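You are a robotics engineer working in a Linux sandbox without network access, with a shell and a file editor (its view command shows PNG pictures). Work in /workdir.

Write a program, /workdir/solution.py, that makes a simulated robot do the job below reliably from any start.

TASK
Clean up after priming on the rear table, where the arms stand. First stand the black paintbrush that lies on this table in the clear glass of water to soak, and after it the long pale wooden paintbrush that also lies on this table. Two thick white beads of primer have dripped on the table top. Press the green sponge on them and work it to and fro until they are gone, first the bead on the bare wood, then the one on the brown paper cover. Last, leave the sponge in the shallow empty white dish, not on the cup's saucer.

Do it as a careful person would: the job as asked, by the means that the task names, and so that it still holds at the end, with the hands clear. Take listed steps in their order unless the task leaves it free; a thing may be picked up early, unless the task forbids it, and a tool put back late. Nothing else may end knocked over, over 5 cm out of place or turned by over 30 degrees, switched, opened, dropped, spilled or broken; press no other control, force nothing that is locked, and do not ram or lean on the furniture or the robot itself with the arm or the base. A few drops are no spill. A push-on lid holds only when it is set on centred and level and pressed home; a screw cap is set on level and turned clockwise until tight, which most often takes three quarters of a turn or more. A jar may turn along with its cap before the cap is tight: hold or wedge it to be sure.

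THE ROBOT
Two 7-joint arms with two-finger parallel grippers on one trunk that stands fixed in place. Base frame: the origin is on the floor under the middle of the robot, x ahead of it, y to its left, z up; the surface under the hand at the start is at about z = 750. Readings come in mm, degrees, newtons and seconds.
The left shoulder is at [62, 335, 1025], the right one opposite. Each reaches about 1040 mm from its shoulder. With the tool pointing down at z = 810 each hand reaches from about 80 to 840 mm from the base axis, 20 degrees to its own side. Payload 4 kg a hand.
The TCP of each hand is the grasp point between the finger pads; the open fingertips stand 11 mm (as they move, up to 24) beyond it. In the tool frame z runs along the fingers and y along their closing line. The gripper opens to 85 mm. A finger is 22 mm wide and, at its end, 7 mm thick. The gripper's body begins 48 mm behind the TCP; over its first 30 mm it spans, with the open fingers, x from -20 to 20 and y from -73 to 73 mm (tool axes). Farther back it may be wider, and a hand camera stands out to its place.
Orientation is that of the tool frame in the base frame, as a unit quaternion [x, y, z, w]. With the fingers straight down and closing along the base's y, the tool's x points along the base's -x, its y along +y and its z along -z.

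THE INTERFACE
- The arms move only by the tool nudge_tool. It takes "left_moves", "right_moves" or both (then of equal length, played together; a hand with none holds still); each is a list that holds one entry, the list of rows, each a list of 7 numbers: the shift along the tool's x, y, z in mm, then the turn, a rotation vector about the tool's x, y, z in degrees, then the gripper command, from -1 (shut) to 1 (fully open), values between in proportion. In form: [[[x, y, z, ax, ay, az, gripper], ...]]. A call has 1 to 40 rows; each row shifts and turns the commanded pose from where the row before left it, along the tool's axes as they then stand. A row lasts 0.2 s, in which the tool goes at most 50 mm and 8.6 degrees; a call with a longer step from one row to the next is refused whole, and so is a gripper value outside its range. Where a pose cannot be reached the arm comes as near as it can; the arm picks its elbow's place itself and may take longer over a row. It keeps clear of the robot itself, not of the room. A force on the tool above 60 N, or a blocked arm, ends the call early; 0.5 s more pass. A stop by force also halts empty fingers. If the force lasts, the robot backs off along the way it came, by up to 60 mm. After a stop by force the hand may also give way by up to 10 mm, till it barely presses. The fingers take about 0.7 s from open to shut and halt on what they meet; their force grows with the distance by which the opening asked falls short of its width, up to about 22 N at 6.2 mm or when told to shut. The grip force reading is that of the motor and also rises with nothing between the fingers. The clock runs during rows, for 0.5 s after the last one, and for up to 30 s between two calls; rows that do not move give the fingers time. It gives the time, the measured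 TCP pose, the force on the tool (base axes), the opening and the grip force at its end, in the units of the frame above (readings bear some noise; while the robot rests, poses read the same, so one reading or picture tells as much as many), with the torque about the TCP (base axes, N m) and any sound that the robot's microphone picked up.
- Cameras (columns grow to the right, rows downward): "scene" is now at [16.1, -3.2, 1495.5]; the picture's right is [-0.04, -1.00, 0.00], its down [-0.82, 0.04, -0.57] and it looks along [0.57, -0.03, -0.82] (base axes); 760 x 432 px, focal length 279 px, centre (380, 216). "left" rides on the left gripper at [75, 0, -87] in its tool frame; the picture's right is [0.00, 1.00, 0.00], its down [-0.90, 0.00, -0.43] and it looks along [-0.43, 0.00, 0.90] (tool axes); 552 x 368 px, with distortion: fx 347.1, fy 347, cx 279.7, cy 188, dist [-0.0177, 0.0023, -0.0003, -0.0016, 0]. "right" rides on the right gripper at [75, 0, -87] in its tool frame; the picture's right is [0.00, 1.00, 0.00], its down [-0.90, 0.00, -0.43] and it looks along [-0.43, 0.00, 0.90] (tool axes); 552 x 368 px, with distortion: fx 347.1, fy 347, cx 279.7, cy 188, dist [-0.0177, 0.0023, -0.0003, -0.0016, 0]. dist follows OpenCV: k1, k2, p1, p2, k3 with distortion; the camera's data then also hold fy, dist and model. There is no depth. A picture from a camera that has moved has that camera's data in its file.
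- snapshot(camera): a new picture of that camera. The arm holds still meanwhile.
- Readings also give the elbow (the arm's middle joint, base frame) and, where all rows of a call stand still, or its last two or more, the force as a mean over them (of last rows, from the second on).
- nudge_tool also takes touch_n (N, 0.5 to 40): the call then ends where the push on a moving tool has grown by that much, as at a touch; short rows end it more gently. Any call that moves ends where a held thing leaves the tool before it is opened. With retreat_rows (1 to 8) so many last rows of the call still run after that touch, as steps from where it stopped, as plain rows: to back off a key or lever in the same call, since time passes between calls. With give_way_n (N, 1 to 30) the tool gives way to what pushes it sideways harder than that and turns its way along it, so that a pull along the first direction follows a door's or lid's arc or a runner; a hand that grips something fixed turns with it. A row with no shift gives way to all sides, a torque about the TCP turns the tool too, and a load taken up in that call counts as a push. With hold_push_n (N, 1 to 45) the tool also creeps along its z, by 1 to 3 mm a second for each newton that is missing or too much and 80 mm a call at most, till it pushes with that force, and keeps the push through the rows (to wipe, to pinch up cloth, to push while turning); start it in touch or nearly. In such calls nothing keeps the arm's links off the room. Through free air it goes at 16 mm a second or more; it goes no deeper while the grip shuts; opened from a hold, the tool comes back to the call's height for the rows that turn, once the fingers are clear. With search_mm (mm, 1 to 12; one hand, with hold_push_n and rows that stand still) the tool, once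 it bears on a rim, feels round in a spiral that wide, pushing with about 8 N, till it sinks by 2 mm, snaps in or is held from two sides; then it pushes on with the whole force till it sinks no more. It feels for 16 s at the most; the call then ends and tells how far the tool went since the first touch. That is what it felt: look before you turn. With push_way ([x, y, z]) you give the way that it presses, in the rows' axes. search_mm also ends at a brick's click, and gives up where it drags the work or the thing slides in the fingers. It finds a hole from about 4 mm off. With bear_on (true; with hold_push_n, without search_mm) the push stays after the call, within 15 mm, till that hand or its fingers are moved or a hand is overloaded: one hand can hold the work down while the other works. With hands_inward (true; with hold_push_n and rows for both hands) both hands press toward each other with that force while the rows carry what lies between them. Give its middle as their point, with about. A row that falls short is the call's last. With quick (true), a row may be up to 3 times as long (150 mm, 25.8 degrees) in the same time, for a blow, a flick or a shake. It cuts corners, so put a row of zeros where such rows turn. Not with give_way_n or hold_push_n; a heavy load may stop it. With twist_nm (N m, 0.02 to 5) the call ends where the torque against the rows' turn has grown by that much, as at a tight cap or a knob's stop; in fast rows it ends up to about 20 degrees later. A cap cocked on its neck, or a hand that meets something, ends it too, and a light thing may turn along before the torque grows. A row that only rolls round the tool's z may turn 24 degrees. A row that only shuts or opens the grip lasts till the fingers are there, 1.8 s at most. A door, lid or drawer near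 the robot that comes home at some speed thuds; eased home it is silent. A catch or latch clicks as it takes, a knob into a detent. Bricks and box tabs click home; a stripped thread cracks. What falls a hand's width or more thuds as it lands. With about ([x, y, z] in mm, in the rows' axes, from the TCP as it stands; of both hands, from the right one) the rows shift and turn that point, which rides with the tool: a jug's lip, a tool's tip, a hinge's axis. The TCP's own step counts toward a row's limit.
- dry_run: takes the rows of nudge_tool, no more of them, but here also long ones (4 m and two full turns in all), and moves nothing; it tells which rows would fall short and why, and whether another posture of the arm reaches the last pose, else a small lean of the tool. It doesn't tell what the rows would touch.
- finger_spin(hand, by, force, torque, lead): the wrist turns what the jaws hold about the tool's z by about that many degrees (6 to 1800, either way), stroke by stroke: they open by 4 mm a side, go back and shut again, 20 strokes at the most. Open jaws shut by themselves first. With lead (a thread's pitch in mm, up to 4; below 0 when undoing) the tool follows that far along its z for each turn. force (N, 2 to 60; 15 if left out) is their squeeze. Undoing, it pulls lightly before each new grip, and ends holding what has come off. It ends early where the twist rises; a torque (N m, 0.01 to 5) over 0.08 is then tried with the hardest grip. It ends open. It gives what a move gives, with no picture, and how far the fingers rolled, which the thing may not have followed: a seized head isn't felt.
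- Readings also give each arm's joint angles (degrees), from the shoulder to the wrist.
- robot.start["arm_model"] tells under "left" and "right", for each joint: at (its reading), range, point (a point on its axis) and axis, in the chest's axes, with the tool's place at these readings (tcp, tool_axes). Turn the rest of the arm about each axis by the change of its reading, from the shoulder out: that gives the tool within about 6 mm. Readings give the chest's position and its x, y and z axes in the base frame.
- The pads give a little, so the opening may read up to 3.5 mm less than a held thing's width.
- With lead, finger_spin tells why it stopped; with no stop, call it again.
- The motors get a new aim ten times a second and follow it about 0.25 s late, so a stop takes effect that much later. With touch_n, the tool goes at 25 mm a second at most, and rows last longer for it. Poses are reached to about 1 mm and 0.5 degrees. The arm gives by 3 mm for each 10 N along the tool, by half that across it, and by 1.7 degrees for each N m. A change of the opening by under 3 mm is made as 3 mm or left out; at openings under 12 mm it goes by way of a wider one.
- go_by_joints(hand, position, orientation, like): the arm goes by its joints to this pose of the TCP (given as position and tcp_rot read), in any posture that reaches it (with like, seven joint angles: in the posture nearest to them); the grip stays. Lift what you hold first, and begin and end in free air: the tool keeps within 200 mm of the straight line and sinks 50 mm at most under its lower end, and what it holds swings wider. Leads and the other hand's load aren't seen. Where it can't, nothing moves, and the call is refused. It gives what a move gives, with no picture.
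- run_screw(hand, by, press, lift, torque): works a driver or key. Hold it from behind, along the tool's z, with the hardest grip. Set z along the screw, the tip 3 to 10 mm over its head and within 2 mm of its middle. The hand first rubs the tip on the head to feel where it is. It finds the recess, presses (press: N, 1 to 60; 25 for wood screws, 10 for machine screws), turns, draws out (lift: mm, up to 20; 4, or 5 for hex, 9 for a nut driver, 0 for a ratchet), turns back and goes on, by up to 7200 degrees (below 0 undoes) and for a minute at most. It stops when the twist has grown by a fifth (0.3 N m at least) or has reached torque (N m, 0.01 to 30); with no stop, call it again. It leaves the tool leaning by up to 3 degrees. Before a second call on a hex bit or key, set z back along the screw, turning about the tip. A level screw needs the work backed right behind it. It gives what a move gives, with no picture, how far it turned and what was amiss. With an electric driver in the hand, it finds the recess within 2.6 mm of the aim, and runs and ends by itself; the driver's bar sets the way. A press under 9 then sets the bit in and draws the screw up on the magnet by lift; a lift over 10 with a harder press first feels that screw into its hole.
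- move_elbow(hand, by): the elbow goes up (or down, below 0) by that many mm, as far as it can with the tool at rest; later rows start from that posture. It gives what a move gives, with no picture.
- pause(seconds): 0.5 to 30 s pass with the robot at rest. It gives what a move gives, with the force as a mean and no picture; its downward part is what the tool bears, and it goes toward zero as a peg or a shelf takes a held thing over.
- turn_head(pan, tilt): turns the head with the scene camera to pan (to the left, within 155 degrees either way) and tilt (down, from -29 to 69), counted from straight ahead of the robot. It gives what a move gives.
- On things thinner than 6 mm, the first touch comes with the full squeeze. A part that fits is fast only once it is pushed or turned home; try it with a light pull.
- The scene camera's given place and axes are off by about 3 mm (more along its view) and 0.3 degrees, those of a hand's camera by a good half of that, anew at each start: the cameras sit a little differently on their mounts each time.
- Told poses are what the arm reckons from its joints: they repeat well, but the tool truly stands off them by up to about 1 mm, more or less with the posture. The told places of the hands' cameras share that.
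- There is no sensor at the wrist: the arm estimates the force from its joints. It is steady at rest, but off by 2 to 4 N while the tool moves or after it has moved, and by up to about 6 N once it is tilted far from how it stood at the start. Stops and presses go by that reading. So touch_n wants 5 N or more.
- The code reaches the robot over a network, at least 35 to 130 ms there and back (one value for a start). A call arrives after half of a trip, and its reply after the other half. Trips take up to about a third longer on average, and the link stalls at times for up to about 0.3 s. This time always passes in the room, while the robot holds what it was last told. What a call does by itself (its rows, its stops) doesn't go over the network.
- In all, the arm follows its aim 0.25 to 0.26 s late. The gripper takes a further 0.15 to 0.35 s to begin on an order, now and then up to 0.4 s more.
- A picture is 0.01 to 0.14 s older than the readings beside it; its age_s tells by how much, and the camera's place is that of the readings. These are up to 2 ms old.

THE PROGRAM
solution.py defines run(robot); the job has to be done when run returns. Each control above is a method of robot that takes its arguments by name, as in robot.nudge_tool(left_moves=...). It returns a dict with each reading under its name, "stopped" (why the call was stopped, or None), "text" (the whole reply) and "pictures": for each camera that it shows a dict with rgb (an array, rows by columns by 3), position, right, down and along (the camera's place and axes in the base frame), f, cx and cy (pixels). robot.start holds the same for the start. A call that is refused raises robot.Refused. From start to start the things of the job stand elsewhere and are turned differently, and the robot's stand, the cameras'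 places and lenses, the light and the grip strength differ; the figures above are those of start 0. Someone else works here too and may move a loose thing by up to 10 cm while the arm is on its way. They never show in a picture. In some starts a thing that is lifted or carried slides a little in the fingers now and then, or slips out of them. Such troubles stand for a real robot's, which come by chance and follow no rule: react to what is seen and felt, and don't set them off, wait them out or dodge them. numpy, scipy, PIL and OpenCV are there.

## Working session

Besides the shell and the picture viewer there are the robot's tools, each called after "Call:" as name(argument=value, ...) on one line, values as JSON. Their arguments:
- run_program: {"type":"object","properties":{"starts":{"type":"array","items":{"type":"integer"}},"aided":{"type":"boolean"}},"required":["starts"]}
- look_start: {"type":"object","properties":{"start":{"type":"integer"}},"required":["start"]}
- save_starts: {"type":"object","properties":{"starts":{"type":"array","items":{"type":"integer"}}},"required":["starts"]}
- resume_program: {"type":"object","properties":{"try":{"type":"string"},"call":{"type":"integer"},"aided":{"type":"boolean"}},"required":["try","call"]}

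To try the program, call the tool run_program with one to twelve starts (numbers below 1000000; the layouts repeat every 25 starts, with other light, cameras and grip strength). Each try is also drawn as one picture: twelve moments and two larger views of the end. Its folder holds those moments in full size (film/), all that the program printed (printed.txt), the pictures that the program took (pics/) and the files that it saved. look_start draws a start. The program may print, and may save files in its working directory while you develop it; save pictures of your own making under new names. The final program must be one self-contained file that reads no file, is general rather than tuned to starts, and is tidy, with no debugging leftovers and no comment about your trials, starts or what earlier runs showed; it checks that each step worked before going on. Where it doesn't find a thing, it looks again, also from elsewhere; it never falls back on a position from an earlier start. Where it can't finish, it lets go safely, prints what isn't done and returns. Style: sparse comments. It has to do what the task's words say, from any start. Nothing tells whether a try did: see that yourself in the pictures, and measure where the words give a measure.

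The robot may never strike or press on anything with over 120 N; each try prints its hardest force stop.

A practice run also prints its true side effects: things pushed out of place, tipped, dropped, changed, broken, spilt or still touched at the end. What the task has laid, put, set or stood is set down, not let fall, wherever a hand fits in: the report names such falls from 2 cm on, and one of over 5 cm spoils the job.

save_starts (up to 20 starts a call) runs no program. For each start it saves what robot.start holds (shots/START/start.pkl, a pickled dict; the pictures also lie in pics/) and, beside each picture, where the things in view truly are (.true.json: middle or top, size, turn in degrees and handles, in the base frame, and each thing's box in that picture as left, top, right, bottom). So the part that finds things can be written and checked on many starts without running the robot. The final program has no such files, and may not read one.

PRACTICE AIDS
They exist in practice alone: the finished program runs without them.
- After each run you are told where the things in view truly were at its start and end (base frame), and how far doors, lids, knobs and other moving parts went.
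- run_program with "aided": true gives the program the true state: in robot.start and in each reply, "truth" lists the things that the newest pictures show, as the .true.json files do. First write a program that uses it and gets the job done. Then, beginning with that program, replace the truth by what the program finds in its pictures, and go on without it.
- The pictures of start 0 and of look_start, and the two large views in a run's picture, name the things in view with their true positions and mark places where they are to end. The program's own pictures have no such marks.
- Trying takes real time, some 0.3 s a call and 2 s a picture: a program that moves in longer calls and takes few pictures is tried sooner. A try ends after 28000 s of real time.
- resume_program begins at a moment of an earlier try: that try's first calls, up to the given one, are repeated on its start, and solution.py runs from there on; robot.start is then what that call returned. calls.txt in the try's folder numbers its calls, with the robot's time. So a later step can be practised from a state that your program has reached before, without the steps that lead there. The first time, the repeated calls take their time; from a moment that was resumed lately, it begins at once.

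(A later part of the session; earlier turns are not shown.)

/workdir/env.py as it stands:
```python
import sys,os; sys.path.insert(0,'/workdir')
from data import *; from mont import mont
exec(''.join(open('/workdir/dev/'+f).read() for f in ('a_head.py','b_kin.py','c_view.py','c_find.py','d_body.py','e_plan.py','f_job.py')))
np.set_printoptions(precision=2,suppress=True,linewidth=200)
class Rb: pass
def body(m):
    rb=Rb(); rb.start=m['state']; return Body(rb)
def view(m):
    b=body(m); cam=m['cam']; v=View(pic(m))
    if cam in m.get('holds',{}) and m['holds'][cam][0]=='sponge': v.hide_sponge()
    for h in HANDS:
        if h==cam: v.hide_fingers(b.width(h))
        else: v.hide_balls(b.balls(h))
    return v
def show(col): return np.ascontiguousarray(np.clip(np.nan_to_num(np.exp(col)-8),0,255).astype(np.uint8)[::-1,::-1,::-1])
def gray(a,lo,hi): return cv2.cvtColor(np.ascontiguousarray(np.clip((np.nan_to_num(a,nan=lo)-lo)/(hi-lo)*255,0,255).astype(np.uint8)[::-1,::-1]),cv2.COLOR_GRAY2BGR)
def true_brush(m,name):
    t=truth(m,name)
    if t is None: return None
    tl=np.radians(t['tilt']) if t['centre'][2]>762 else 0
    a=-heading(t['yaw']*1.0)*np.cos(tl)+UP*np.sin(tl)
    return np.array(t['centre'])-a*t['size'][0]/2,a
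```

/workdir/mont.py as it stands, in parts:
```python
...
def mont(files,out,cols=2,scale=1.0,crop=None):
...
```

View /workdir/view/a.png

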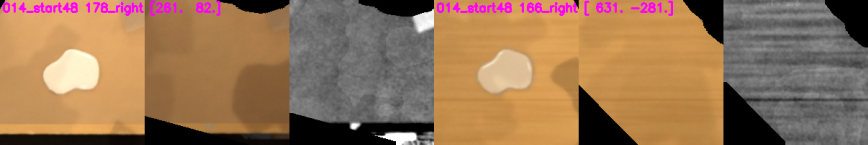

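Call:
run_program(starts=[75,76,77,78,79,80,81,82,83,84,85,86])

```text
start 75: the program ran to its end; ended at 392 s after 192 calls; force stops 0; side effects: none; picture: runs/015_start75/film.png
truly, at the start (base frame, mm): flat paintbrush middle [673.0, 10.0, 755.0], turned 95.0 degrees; brush water glass middle [541.0, 286.0, 796.0], turned -149.0 degrees; bristle paintbrush middle [598.0, -395.0, 756.0], turned 9.0 degrees; sponge middle [496.0, -214.0, 766.0]; drip dish middle [302.0, -251.0, 758.0], turned -109.0 degrees; plastic wrapping film middle [458.0, 80.0, 754.0], its own corners [[620.0, 26.0, 758.0], [542.0, 230.0, 754.0], [304.0, 124.0, 762.0], [375.0, -29.0, 782.0]], 90% lying open
truly, at the end (base frame, mm): flat paintbrush middle [538.0, 251.0, 849.0], turned 90.0 degrees; brush water glass middle [541.0, 286.0, 796.0], turned -149.0 degrees; bristle paintbrush middle [551.0, 336.0, 875.0], turned -92.0 degrees; sponge middle [305.0, -251.0, 779.0]; drip dish middle [302.0, -251.0, 758.0], turned -109.0 degrees
truly, parts that move: easel prop leg turns from 0 (shut) to 43 (open) degrees: 42.7 at the start, 42.7 to 42.7 on the way, 42.7 at the end; glasses case lid turns from 0 (shut) to 95 (open) degrees: -0 at the start, -0 to -0 on the way, -0 at the end
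Done: find the two beads
Trouble: what was held slipped out of the fingers
Done: stand the black brush in the glass
Done: stand the pale brush in the glass
Done: wipe the bead off the wood
Done: wipe the bead off the paper
Done: leave the sponge in the dish
Done: check the brushes and clear the hands

start 76: the program ran to its end; ended at 380 s after 182 calls; force stops 0; side effects: none; picture: runs/015_start76/film.png
truly, at the start (base frame, mm): flat paintbrush middle [763.0, 272.0, 755.0], turned 39.0 degrees; brush water glass middle [579.0, 230.0, 796.0], turned 173.0 degrees; bristle paintbrush middle [651.0, -361.0, 756.0], turned -179.0 degrees; sponge middle [598.0, -169.0, 766.0]; drip dish middle [367.0, -401.0, 758.0], turned 162.0 degrees; plastic wrapping film middle [558.0, 30.0, 754.0], its own corners [[720.0, -24.0, 758.0], [642.0, 180.0, 754.0], [404.0, 74.0, 762.0], [475.0, -79.0, 782.0]], 90% lying open
truly, at the end (base frame, mm): flat paintbrush middle [581.0, 195.0, 850.0], turned 100.0 degrees; brush water glass middle [579.0, 230.0, 796.0], turned 173.0 degrees; bristle paintbrush middle [578.0, 282.0, 875.0], turned -83.0 degrees; sponge middle [370.0, -398.0, 779.0]; drip dish middle [367.0, -401.0, 758.0], turned 162.0 degrees
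truly, parts that move: glasses case lid turns from 0 (shut) to 95 (open) degrees: -0 at the start, -0 to -0 on the way, -0 at the end; easel prop leg turns from 0 (shut) to 43 (open) degrees: 42.7 at the start, 42.7 to 42.7 on the way, 42.7 at the end
Done: find the two beads
Done: stand the black brush in the glass
Done: stand the pale brush in the glass
Done: wipe the bead off the wood
Done: wipe the bead off the paper
Done: leave the sponge in the dish
Done: check the brushes and clear the hands

start 77: the program ran to its end; ended at 317 s after 166 calls; force stops 0; side effects: none; picture: runs/015_start77/film.png
truly, at the start (base frame, mm): flat paintbrush middle [759.0, 418.0, 755.0], turned 87.0 degrees; brush water glass middle [399.0, 466.0, 796.0], turned -176.0 degrees; bristle paintbrush middle [676.0, -260.0, 756.0], turned -175.0 degrees; sponge middle [523.0, -174.0, 766.0]; drip dish middle [466.0, -384.0, 758.0], turned -27.0 degrees
truly, at the end (base frame, mm): flat paintbrush middle [387.0, 499.0, 850.0], turned -65.0 degrees; brush water glass middle [399.0, 466.0, 796.0], turned -176.0 degrees; bristle paintbrush middle [369.0, 506.0, 876.0], turned -65.0 degrees; sponge middle [469.0, -373.0, 777.0]; drip dish middle [466.0, -384.0, 758.0], turned -27.0 degrees
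truly, parts that move: glasses case lid turns from 0 (shut) to 95 (open) degrees: -0 at the start, -0 to -0 on the way, -0 at the end
Done: find the two beads
Done: stand the black brush in the glass
Done: stand the pale brush in the glass
Done: wipe the bead off the wood
Done: wipe the bead off the paper
Done: leave the sponge in the dish
Done: check the brushes and clear the hands

start 78: the program ran to its end; ended at 368 s after 179 calls; force stops 0; side effects: none; picture: runs/015_start78/film.png
truly, at the start (base frame, mm): flat paintbrush middle [680.0, 11.0, 755.0], turned 100.0 degrees; brush water glass middle [437.0, 316.0, 796.0], turned 124.0 degrees; bristle paintbrush middle [581.0, -402.0, 756.0], turned 19.0 degrees; sponge middle [231.0, -236.0, 766.0]; drip dish middle [436.0, -609.0, 758.0], turned 154.0 degrees; plastic wrapping film middle [458.0, 30.0, 754.0], its own corners [[620.0, -24.0, 758.0], [542.0, 179.0, 754.0], [304.0, 74.0, 762.0], [375.0, -79.0, 782.0]], 90% lying open; pencil sketch middle [770.0, 139.0, 750.0], its own corners [[889.0, 106.0, 750.0], [747.0, 261.0, 750.0], [651.0, 173.0, 750.0], [793.0, 18.0, 750.0]], 100% lying open
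truly, at the end (base frame, mm): flat paintbrush middle [448.0, 350.0, 850.0], turned -104.0 degrees; brush water glass middle [437.0, 316.0, 796.0], turned 124.0 degrees; bristle paintbrush middle [439.0, 368.0, 876.0], turned -103.0 degrees; sponge middle [437.0, -608.0, 779.0]; drip dish middle [436.0, -609.0, 758.0], turned 154.0 degrees
truly, parts that move: easel prop leg turns from 0 (shut) to 43 (open) degrees: 42.7 at the start, 42.7 to 42.7 on the way, 42.7 at the end; glasses case lid turns from 0 (shut) to 95 (open) degrees: -0 at the start, -0 to -0 on the way, -0 at the end
Done: find the two beads
Done: stand the black brush in the glass
Done: stand the pale brush in the glass
Done: wipe the bead off the wood
Done: wipe the bead off the paper
Done: leave the sponge in the dish
Done: check the brushes and clear the hands

start 79: the program ran to its end; ended at 355 s after 183 calls; force stops 0; side effects: none; picture: runs/015_start79/film.png
truly, at the start (base frame, mm): flat paintbrush middle [852.0, 324.0, 755.0], turned -83.0 degrees; brush water glass middle [665.0, 290.0, 796.0], turned -150.0 degrees; bristle paintbrush middle [716.0, -307.0, 756.0], turned -178.0 degrees; sponge middle [684.0, -96.0, 766.0]; drip dish middle [455.0, -511.0, 758.0], turned 68.0 degrees; glass pebble middle [376.0, -65.0, 753.0], turned -110.0 degrees; plastic wrapping film middle [608.0, 80.0, 754.0], its own corners [[770.0, 26.0, 758.0], [692.0, 229.0, 754.0], [454.0, 124.0, 762.0], [525.0, -29.0, 782.0]], 90% lying open
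truly, at the end (base frame, mm): flat paintbrush middle [672.0, 324.0, 850.0], turned -100.0 degrees; brush water glass middle [665.0, 290.0, 796.0], turned -149.0 degrees; bristle paintbrush middle [688.0, 243.0, 876.0], turned 126.0 degrees; sponge middle [456.0, -513.0, 779.0]; drip dish middle [455.0, -511.0, 758.0], turned 68.0 degrees
truly, parts that move: glasses case lid turns from 0 (shut) to 95 (open) degrees: -0 at the start, -0 to -0 on the way, -0 at the end
Done: find the two beads
Done: stand the black brush in the glass
Done: stand the pale brush in the glass
Done: wipe the bead off the wood
Done: wipe the bead off the paper
Done: leave the sponge in the dish
Done: check the brushes and clear the hands

start 80: the program ran to its end; ended at 310 s after 160 calls; force stops 0; side effects: none; picture: runs/015_start80/film.png
truly, at the start (base frame, mm): flat paintbrush middle [741.0, 406.0, 755.0], turned 17.0 degrees; brush water glass middle [440.0, 417.0, 796.0], turned 98.0 degrees; bristle paintbrush middle [640.0, -308.0, 756.0], turned 3.0 degrees; sponge middle [521.0, -203.0, 766.0]; drip dish middle [403.0, -382.0, 758.0], turned -13.0 degrees; plastic wrapping film middle [508.0, 180.0, 754.0], its own corners [[670.0, 126.0, 758.0], [592.0, 330.0, 754.0], [354.0, 224.0, 762.0], [425.0, 71.0, 782.0]], 90% lying open
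truly, at the end (base frame, mm): flat paintbrush middle [434.0, 452.0, 850.0], turned -74.0 degrees; brush water glass middle [440.0, 417.0, 796.0], turned 98.0 degrees; bristle paintbrush middle [417.0, 462.0, 876.0], turned -74.0 degrees; sponge middle [405.0, -378.0, 779.0]; drip dish middle [403.0, -382.0, 758.0], turned -13.0 degrees
truly, parts that move: glasses case lid turns from 0 (shut) to 95 (open) degrees: -0 at the start, -0 to -0 on the way, -0 at the end; easel prop leg turns from 0 (shut) to 43 (open) degrees: 42.7 at the start, 42.7 to 42.7 on the way, 42.7 at the end
Done: find the two beads
Done: stand the black brush in the glass
Done: stand the pale brush in the glass
Done: wipe the bead off the wood
Done: wipe the bead off the paper
Done: leave the sponge in the dish
Done: check the brushes and clear the hands

start 81: the program ran to its end; ended at 295 s after 154 calls; force stops 0; side effects: none; picture: runs/015_start81/film.png
truly, at the start (base frame, mm): flat paintbrush middle [717.0, 45.0, 755.0], turned -104.0 degrees; brush water glass middle [347.0, 270.0, 796.0], turned 19.0 degrees; bristle paintbrush middle [399.0, -260.0, 756.0], turned 14.0 degrees; sponge middle [514.0, -406.0, 766.0]; drip dish middle [337.0, -439.0, 758.0], turned 54.0 degrees; coffee cup middle [648.0, -583.0, 783.0], turned -55.0 degrees; saucer middle [641.0, -573.0, 760.0], turned 90.0 degrees
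truly, at the end (base frame, mm): flat paintbrush middle [350.0, 305.0, 850.0], turned -98.0 degrees; brush water glass middle [347.0, 270.0, 796.0], turned 19.0 degrees; bristle paintbrush middle [363.0, 319.0, 876.0], turned -95.0 degrees; sponge middle [337.0, -439.0, 779.0]; drip dish middle [337.0, -439.0, 758.0], turned 54.0 degrees
truly, parts that move: easel prop leg turns from 0 (shut) to 43 (open) degrees: 42.7 at the start, 42.7 to 42.7 on the way, 42.7 at the end; glasses case lid turns from 0 (shut) to 95 (open) degrees: -0 at the start, -0 to -0 on the way, -0 at the end
Done: find the two beads
Done: stand the black brush in the glass
Done: stand the pale brush in the glass
Done: wipe the bead off the wood
Done: wipe the bead off the paper
Done: leave the sponge in the dish
Done: check the brushes and clear the hands

start 82: the program ran to its end; ended at 353 s after 173 calls; force stops 0; side effects: none; picture: runs/015_start82/film.png
truly, at the start (base frame, mm): flat paintbrush middle [711.0, 377.0, 755.0], turned -46.0 degrees; brush water glass middle [381.0, 388.0, 796.0], turned -159.0 degrees; bristle paintbrush middle [570.0, -237.0, 756.0], turned 170.0 degrees; sponge middle [440.0, -118.0, 766.0]; drip dish middle [300.0, -435.0, 758.0], turned 176.0 degrees; plastic wrapping film middle [508.0, 130.0, 754.0], its own corners [[670.0, 76.0, 758.0], [592.0, 279.0, 754.0], [354.0, 174.0, 762.0], [425.0, 21.0, 782.0]], 90% lying open
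truly, at the end (base frame, mm): flat paintbrush middle [383.0, 423.0, 850.0], turned -89.0 degrees; brush water glass middle [381.0, 388.0, 796.0], turned -159.0 degrees; bristle paintbrush middle [368.0, 437.0, 878.0], turned -86.0 degrees; sponge middle [296.0, -440.0, 778.0]; drip dish middle [300.0, -435.0, 758.0], turned 176.0 degrees
truly, parts that move: glasses case lid turns from 0 (shut) to 95 (open) degrees: -0 at the start, -0 to -0 on the way, -0 at the end; easel prop leg turns from 0 (shut) to 43 (open) degrees: 42.7 at the start, 42.7 to 42.7 on the way, 42.7 at the end
Done: find the two beads
Done: stand the black brush in the glass
Done: stand the pale brush in the glass
Done: wipe the bead off the wood
Done: wipe the bead off the paper
Done: leave the sponge in the dish
Done: check the brushes and clear the hands

start 83: the program ran to its end; ended at 380 s after 190 calls; force stops 0; side effects: none; picture: runs/015_start83/film.png
truly, at the start (base frame, mm): flat paintbrush middle [846.0, 78.0, 755.0], turned -98.0 degrees; brush water glass middle [477.0, 376.0, 796.0], turned -5.0 degrees; bristle paintbrush middle [696.0, -275.0, 756.0], turned -161.0 degrees; sponge middle [416.0, -147.0, 766.0]; drip dish middle [366.0, -341.0, 758.0], turned 85.0 degrees; plastic wrapping film middle [558.0, 130.0, 754.0], its own corners [[720.0, 76.0, 758.0], [642.0, 279.0, 754.0], [404.0, 174.0, 762.0], [475.0, 21.0, 782.0]], 90% lying open
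truly, at the end (base frame, mm): flat paintbrush middle [472.0, 411.0, 850.0], turned -87.0 degrees; brush water glass middle [477.0, 376.0, 796.0], turned -5.0 degrees; bristle paintbrush middle [484.0, 426.0, 876.0], turned -87.0 degrees; sponge middle [367.0, -340.0, 779.0]; drip dish middle [366.0, -341.0, 758.0], turned 85.0 degrees
truly, parts that move: easel prop leg turns from 0 (shut) to 43 (open) degrees: 42.7 at the start, 42.7 to 42.7 on the way, 42.7 at the end; glasses case lid turns from 0 (shut) to 95 (open) degrees: -0 at the start, -0 to -0 on the way, -0 at the end
Done: find the two beads
Done: stand the black brush in the glass
Done: stand the pale brush in the glass
Done: wipe the bead off the wood
Done: wipe the bead off the paper
Done: leave the sponge in the dish
Done: check the brushes and clear the hands

start 84: the program ran to its end; ended at 367 s after 174 calls; force stops 0; side effects: none; picture: runs/015_start84/film.png
truly, at the start (base frame, mm): flat paintbrush middle [631.0, -157.0, 755.0], turned 5.0 degrees; brush water glass middle [675.0, 264.0, 796.0], turned -136.0 degrees; bristle paintbrush middle [608.0, -431.0, 756.0], turned 12.0 degrees; sponge middle [372.0, -309.0, 766.0]; drip dish middle [476.0, -593.0, 758.0], turned 73.0 degrees; plastic wrapping film middle [558.0, -20.0, 754.0], its own corners [[720.0, -74.0, 758.0], [642.0, 130.0, 754.0], [404.0, 24.0, 762.0], [475.0, -129.0, 782.0]], 90% lying open; glass pebble middle [367.0, -136.0, 753.0], turned 170.0 degrees
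truly, at the end (base frame, mm): flat paintbrush middle [654.0, 293.0, 849.0], turned -51.0 degrees; brush water glass middle [675.0, 264.0, 796.0], turned -136.0 degrees; bristle paintbrush middle [710.0, 227.0, 875.0], turned 142.0 degrees; sponge middle [476.0, -591.0, 779.0]; drip dish middle [476.0, -593.0, 758.0], turned 73.0 degrees
truly, parts that move: glasses case lid turns from 0 (shut) to 95 (open) degrees: -0 at the start, -0 to -0 on the way, -0 at the end
Done: find the two beads
Done: stand the black brush in the glass
Done: stand the pale brush in the glass
Done: wipe the bead off the wood
Done: wipe the bead off the paper
Done: leave the sponge in the dish
Done: check the brushes and clear the hands

start 85: the program ran to its end; ended at 337 s after 165 calls; force stops 0; side effects: none; picture: runs/015_start85/film.png
truly, at the start (base frame, mm): flat paintbrush middle [730.0, 128.0, 755.0], turned -70.0 degrees; brush water glass middle [739.0, 421.0, 796.0], turned -3.0 degrees; bristle paintbrush middle [490.0, -199.0, 756.0], turned 172.0 degrees; sponge middle [396.0, -77.0, 766.0]; drip dish middle [498.0, -379.0, 758.0], turned 9.0 degrees; plastic wrapping film middle [508.0, 130.0, 754.0], its own corners [[670.0, 76.0, 758.0], [592.0, 279.0, 754.0], [354.0, 174.0, 762.0], [425.0, 21.0, 782.0]], 90% lying open; glass pebble middle [369.0, -11.0, 753.0], turned 90.0 degrees
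truly, at the end (base frame, mm): flat paintbrush middle [749.0, 455.0, 849.0], turned -106.0 degrees; brush water glass middle [739.0, 421.0, 796.0], turned -3.0 degrees; bristle paintbrush middle [748.0, 371.0, 875.0], turned 111.0 degrees; sponge middle [498.0, -381.0, 779.0]; drip dish middle [498.0, -379.0, 758.0], turned 9.0 degrees
truly, parts that move: easel prop leg turns from 0 (shut) to 43 (open) degrees: 42.7 at the start, 42.7 to 42.7 on the way, 42.7 at the end; glasses case lid turns from 0 (shut) to 95 (open) degrees: -0 at the start, -0 to -0 on the way, -0 at the end
Done: find the two beads
Done: stand the black brush in the glass
Done: stand the pale brush in the glass
Done: wipe the bead off the wood
Done: wipe the bead off the paper
Done: leave the sponge in the dish
Done: check the brushes and clear the hands

start 86: the program ran to its end; ended at 564 s after 290 calls; force stops 0; side effects: none; picture: runs/015_start86/film.png
truly, at the start (base frame, mm): flat paintbrush middle [746.0, 338.0, 755.0], turned 72.0 degrees; brush water glass middle [355.0, 294.0, 796.0], turned 44.0 degrees; bristle paintbrush middle [467.0, -287.0, 756.0], turned -134.0 degrees; sponge middle [275.0, -328.0, 766.0]; drip dish middle [306.0, -575.0, 758.0], turned 42.0 degrees; coffee cup middle [598.0, -533.0, 783.0], turned -55.0 degrees; plastic wrapping film middle [458.0, 80.0, 754.0], its own corners [[620.0, 26.0, 758.0], [542.0, 230.0, 754.0], [304.0, 124.0, 762.0], [375.0, -29.0, 782.0]], 90% lying open; saucer middle [591.0, -523.0, 760.0], turned 90.0 degrees; kitchen roll middle [819.0, -311.0, 862.0], turned 90.0 degrees; glasses case lid middle [583.0, -678.0, 779.0], turned to -0.0 degrees (shut 0.0, open 95.0)
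truly, at the end (base frame, mm): flat paintbrush middle [391.0, 306.0, 853.0], turned -162.0 degrees; brush water glass middle [355.0, 294.0, 796.0], turned 44.0 degrees; bristle paintbrush middle [304.0, 287.0, 875.0], turned -2.0 degrees; sponge middle [308.0, -576.0, 779.0]; drip dish middle [306.0, -575.0, 758.0], turned 42.0 degrees
truly, parts that move: glasses case lid turns from 0 (shut) to 95 (open) degrees: -0 at the start, -0 to -0 on the way, -0 at the end; easel prop leg turns from 0 (shut) to 43 (open) degrees: 42.7 at the start, 42.7 to 42.7 on the way, 42.7 at the end
Done: find the two beads
Trouble: the black brush found no way into the glass
Trouble while letting go: what was held slipped out of the fingers
Done: stand the black brush in the glass
Done: stand the pale brush in the glass
Done: wipe the bead off the wood
Done: wipe the bead off the paper
Done: leave the sponge in the dish
Done: check the brushes and clear the hands
```

```bash
cd /workdir && cp solution.py old/clean_v2.py && python verify.py 'runs/015*'; ls runs/015_start86 runs/015_start86/pics | head -150; cat runs/015_start86/calls.txt | sed -n 1,170p | cut -c1-200
```

```text
runs/015_start86:
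calls.txt
film
film.png
pics
printed.txt
solution.py

runs/015_start86/pics:
000_left.json
000_left.png
000_right.json
000_right.png
000_scene.json
000_scene.png
008_scene.json
008_scene.png
011_left.json
011_left.png
018_right.json
018_right.png
024_left.json
024_left.png
028_left.json
028_left.png
031_left.json
031_left.png
041_right.json
041_right.png
051_right.json
051_right.png
055_right.json
055_right.png
059_right.json
059_right.png
069_right.json
069_right.png
075_right.json
075_right.png
078_right.json
078_right.png
087_right.json
087_right.png
090_right.json
090_right.png
093_right.json
093_right.png
102_right.json
102_right.png
105_right.json
105_right.png
108_right.json
108_right.png
119_right.json
119_right.png
122_right.json
122_right.png
125_right.json
125_right.png
135_right.json
135_right.png
138_right.json
138_right.png
141_right.json
141_right.png
156_scene.json
156_scene.png
159_left.json
159_left.png
162_left.json
162_left.png
165_left.json
165_left.png
169_left.json
169_left.png
178_right.json
178_right.png
187_right.json
187_right.png
192_right.json
192_right.png
202_left.json
202_left.png
205_left.json
205_left.png
210_right.json
210_right.png
214_right.json
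214_right.png
221_left.json
221_left.png
230_left.json
230_left.png
233_left.json
233_left.png
242_left.json
242_left.png
245_left.json
245_left.png
251_scene.json
251_scene.png
254_right.json
254_right.png
257_right.json
257_right.png
260_right.json
260_right.png
263_right.json
263_right.png
275_right.json
275_right.png
286_right.json
286_right.png
297_right.json
297_right.png
308_right.json
308_right.png
311_right.json
311_right.png
314_right.json
314_right.png
321_right.json
321_right.png
328_left.json
328_left.png
331_left.json
331_left.png
1 0.1 s dry_run
2 7.7 s nudge_tool
3 7.8 s dry_run
4 12.2 s nudge_tool
5 13.4 s turn_head
6 13.5 s snapshot
7 14.6 s dry_run
8 18.2 s nudge_tool
9 18.3 s snapshot
10 18.6 s dry_run
11 22.6 s nudge_tool
12 22.8 s dry_run
13 26.8 s nudge_tool
14 26.9 s snapshot
15 28.2 s dry_run
16 32.2 s nudge_tool
17 32.6 s dry_run
18 35.4 s nudge_tool
19 35.5 s snapshot
20 36.3 s dry_run
21 39.2 s nudge_tool
22 39.4 s snapshot
23 41.1 s dry_run
24 43.5 s nudge_tool
25 43.6 s snapshot
26 45.6 s nudge_tool
27 47.2 s nudge_tool
28 50.5 s nudge_tool
29 52.1 s nudge_tool
30 52.3 s dry_run
31 59.2 s nudge_tool
32 59.3 s snapshot
33 59.5 s dry_run
34 66.3 s nudge_tool
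35 68.5 s nudge_tool
36 68.9 s dry_run
37 77.4 s nudge_tool
38 77.9 s dry_run
39 82.3 s nudge_tool
40 82.4 s snapshot
41 83.0 s dry_run
42 84.9 s nudge_tool
43 85.0 s snapshot
44 85.5 s dry_run
45 87.6 s nudge_tool
46 87.7 s snapshot
47 88.0 s dry_run
48 92.6 s nudge_tool
49 96.2 s go_by_joints
50 96.6 s dry_run
51 98.2 s nudge_tool
52 98.6 s dry_run
53 103.2 s nudge_tool
54 103.3 s snapshot
55 104.0 s dry_run
56 109.3 s nudge_tool
57 114.3 s nudge_tool
58 114.4 s snapshot
59 115.0 s dry_run
60 118.0 s nudge_tool
61 118.2 s snapshot
62 118.5 s dry_run
63 123.0 s nudge_tool
64 123.4 s dry_run
65 125.0 s nudge_tool
66 125.5 s dry_run
67 130.7 s nudge_tool
68 130.8 s snapshot
69 131.3 s dry_run
70 133.3 s nudge_tool
71 133.4 s snapshot
72 133.9 s dry_run
73 137.1 s nudge_tool
74 137.2 s snapshot
75 137.5 s dry_run
76 142.2 s nudge_tool
77 142.6 s dry_run
78 144.2 s nudge_tool
79 144.6 s dry_run
80 150.2 s nudge_tool
81 150.2 s snapshot
82 150.8 s dry_run
83 154.0 s nudge_tool
84 154.1 s snapshot
85 154.8 s dry_run
86 157.9 s nudge_tool
87 158.2 s snapshot
88 158.5 s dry_run
89 163.5 s nudge_tool
90 163.9 s dry_run
91 166.1 s nudge_tool
92 166.6 s dry_run
93 171.4 s nudge_tool
94 176.3 s nudge_tool
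95 176.5 s snapshot
96 177.1 s dry_run
97 179.1 s nudge_tool
98 179.2 s snapshot
99 179.8 s dry_run
100 182.2 s nudge_tool
101 182.3 s snapshot
102 182.6 s dry_run
103 191.2 s nudge_tool
104 194.9 s go_by_joints
105 195.3 s dry_run
106 196.9 s nudge_tool
107 197.3 s dry_run
108 202.3 s nudge_tool
109 202.4 s snapshot
110 203.0 s dry_run
111 205.0 s nudge_tool
112 205.0 s snapshot
113 205.6 s dry_run
114 208.6 s nudge_tool
115 208.7 s snapshot
116 209.0 s dry_run
117 215.1 s nudge_tool
118 216.7 s pause
119 217.9 s nudge_tool
120 218.2 s dry_run
121 221.9 s nudge_tool
122 223.5 s pause
123 225.1 s nudge_tool
124 227.1 s nudge_tool
125 227.2 s dry_run
126 234.4 s nudge_tool
127 235.5 s turn_head
128 235.6 s snapshot
129 237.6 s dry_run
130 240.4 s nudge_tool
131 240.5 s snapshot
132 240.8 s dry_run
133 243.7 s nudge_tool
134 243.8 s snapshot
135 244.6 s dry_run
136 247.4 s nudge_tool
137 247.5 s snapshot
138 249.3 s dry_run
139 254.3 s nudge_tool
140 254.4 s snapshot
141 256.2 s nudge_tool
142 257.8 s nudge_tool
143 260.9 s nudge_tool
144 262.7 s nudge_tool
145 262.9 s dry_run
146 268.0 s nudge_tool
147 273.0 s nudge_tool
148 273.1 s snapshot
149 273.2 s dry_run
150 280.0 s nudge_tool
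151 282.2 s nudge_tool
152 282.7 s dry_run
153 289.7 s nudge_tool
154 290.1 s dry_run
155 294.0 s nudge_tool
156 294.1 s snapshot
157 298.2 s nudge_tool
158 299.4 s nudge_tool
159 304.2 s nudge_tool
160 304.3 s snapshot
161 306.2 s nudge_tool
162 308.0 s nudge_tool
163 308.1 s dry_run
164 312.1 s nudge_tool
165 312.3 s dry_run
166 316.5 s nudge_tool
167 316.7 s dry_run
168 319.3 s nudge_tool
169 319.4 s snapshot
170 319.8 s dry_run
```

View /workdir/runs/015_start86/film.png

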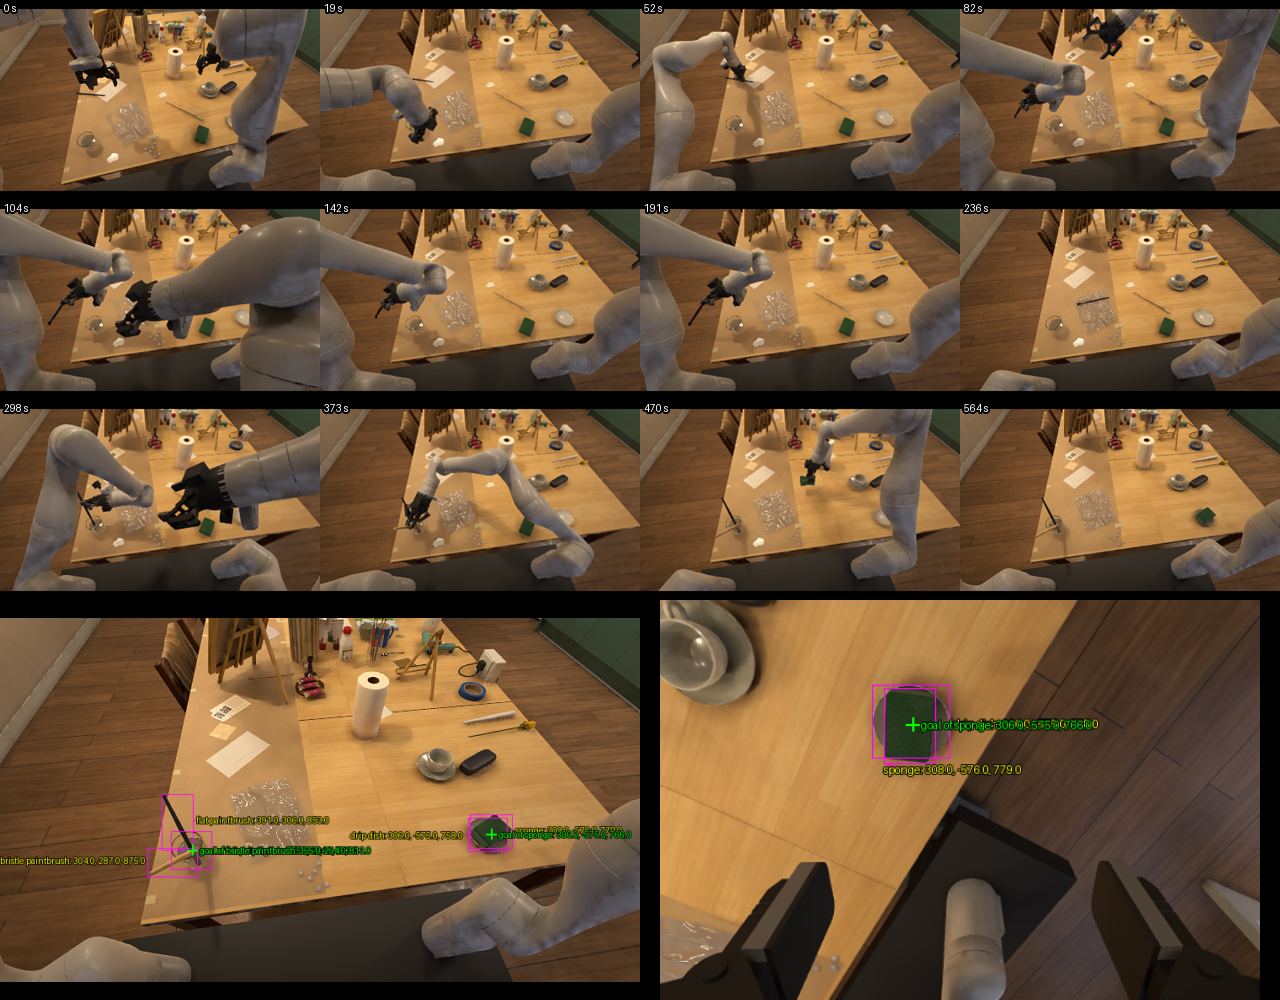

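```bash
cd /workdir && cp view/a.png view/v015.png && python - <<'E'
from env import *
import json
d='runs/015_start86/pics/'
ims=[]
for n in ['041','051','055','059','069','075','078','087','090','093','102','119']:
    im=cv2.imread(d+n+'_right.png')[...,::-1].copy()
    cv2.putText(im,n,(5,25),0,0.8,(255,0,255),2); ims.append(im)
mont(ims,'view/b.png',3,0.9)
E
cat env.py; cat runs/015_start86/printed.txt
```

```text
import sys,os; sys.path.insert(0,'/workdir')
from data import *; from mont import mont
exec(''.join(open('/workdir/dev/'+f).read() for f in ('a_head.py','b_kin.py','c_view.py','c_find.py','d_body.py','e_plan.py','f_job.py')))
np.set_printoptions(precision=2,suppress=True,linewidth=200)
class Rb: pass
def body(m):
    rb=Rb(); rb.start=m['state']; return Body(rb)
def view(m):
    b=body(m); cam=m['cam']; v=View(pic(m))
    if cam in m.get('holds',{}) and m['holds'][cam][0]=='sponge': v.hide_sponge()
    for h in HANDS:
        if h==cam: v.hide_fingers(b.width(h))
        else: v.hide_balls(b.balls(h))
    return v
def show(col): return np.ascontiguousarray(np.clip(np.nan_to_num(np.exp(col)-8),0,255).astype(np.uint8)[::-1,::-1,::-1])
def gray(a,lo,hi): return cv2.cvtColor(np.ascontiguousarray(np.clip((np.nan_to_num(a,nan=lo)-lo)/(hi-lo)*255,0,255).astype(np.uint8)[::-1,::-1]),cv2.COLOR_GRAY2BGR)
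def true_brush(m,name):
    t=truth(m,name)
    if t is None: return None
    tl=np.radians(t['tilt']) if t['centre'][2]>762 else 0
    a=-heading(t['yaw']*1.0)*np.cos(tl)+UP*np.sin(tl)
    return np.array(t['centre'])-a*t['size'][0]/2,a
Done: find the two beads
Trouble: the black brush found no way into the glass
Trouble while letting go: what was held slipped out of the fingers
Done: stand the black brush in the glass
Done: stand the pale brush in the glass
Done: wipe the bead off the wood
Done: wipe the bead off the paper
Done: leave the sponge in the dish
Done: check the brushes and clear the hands
```

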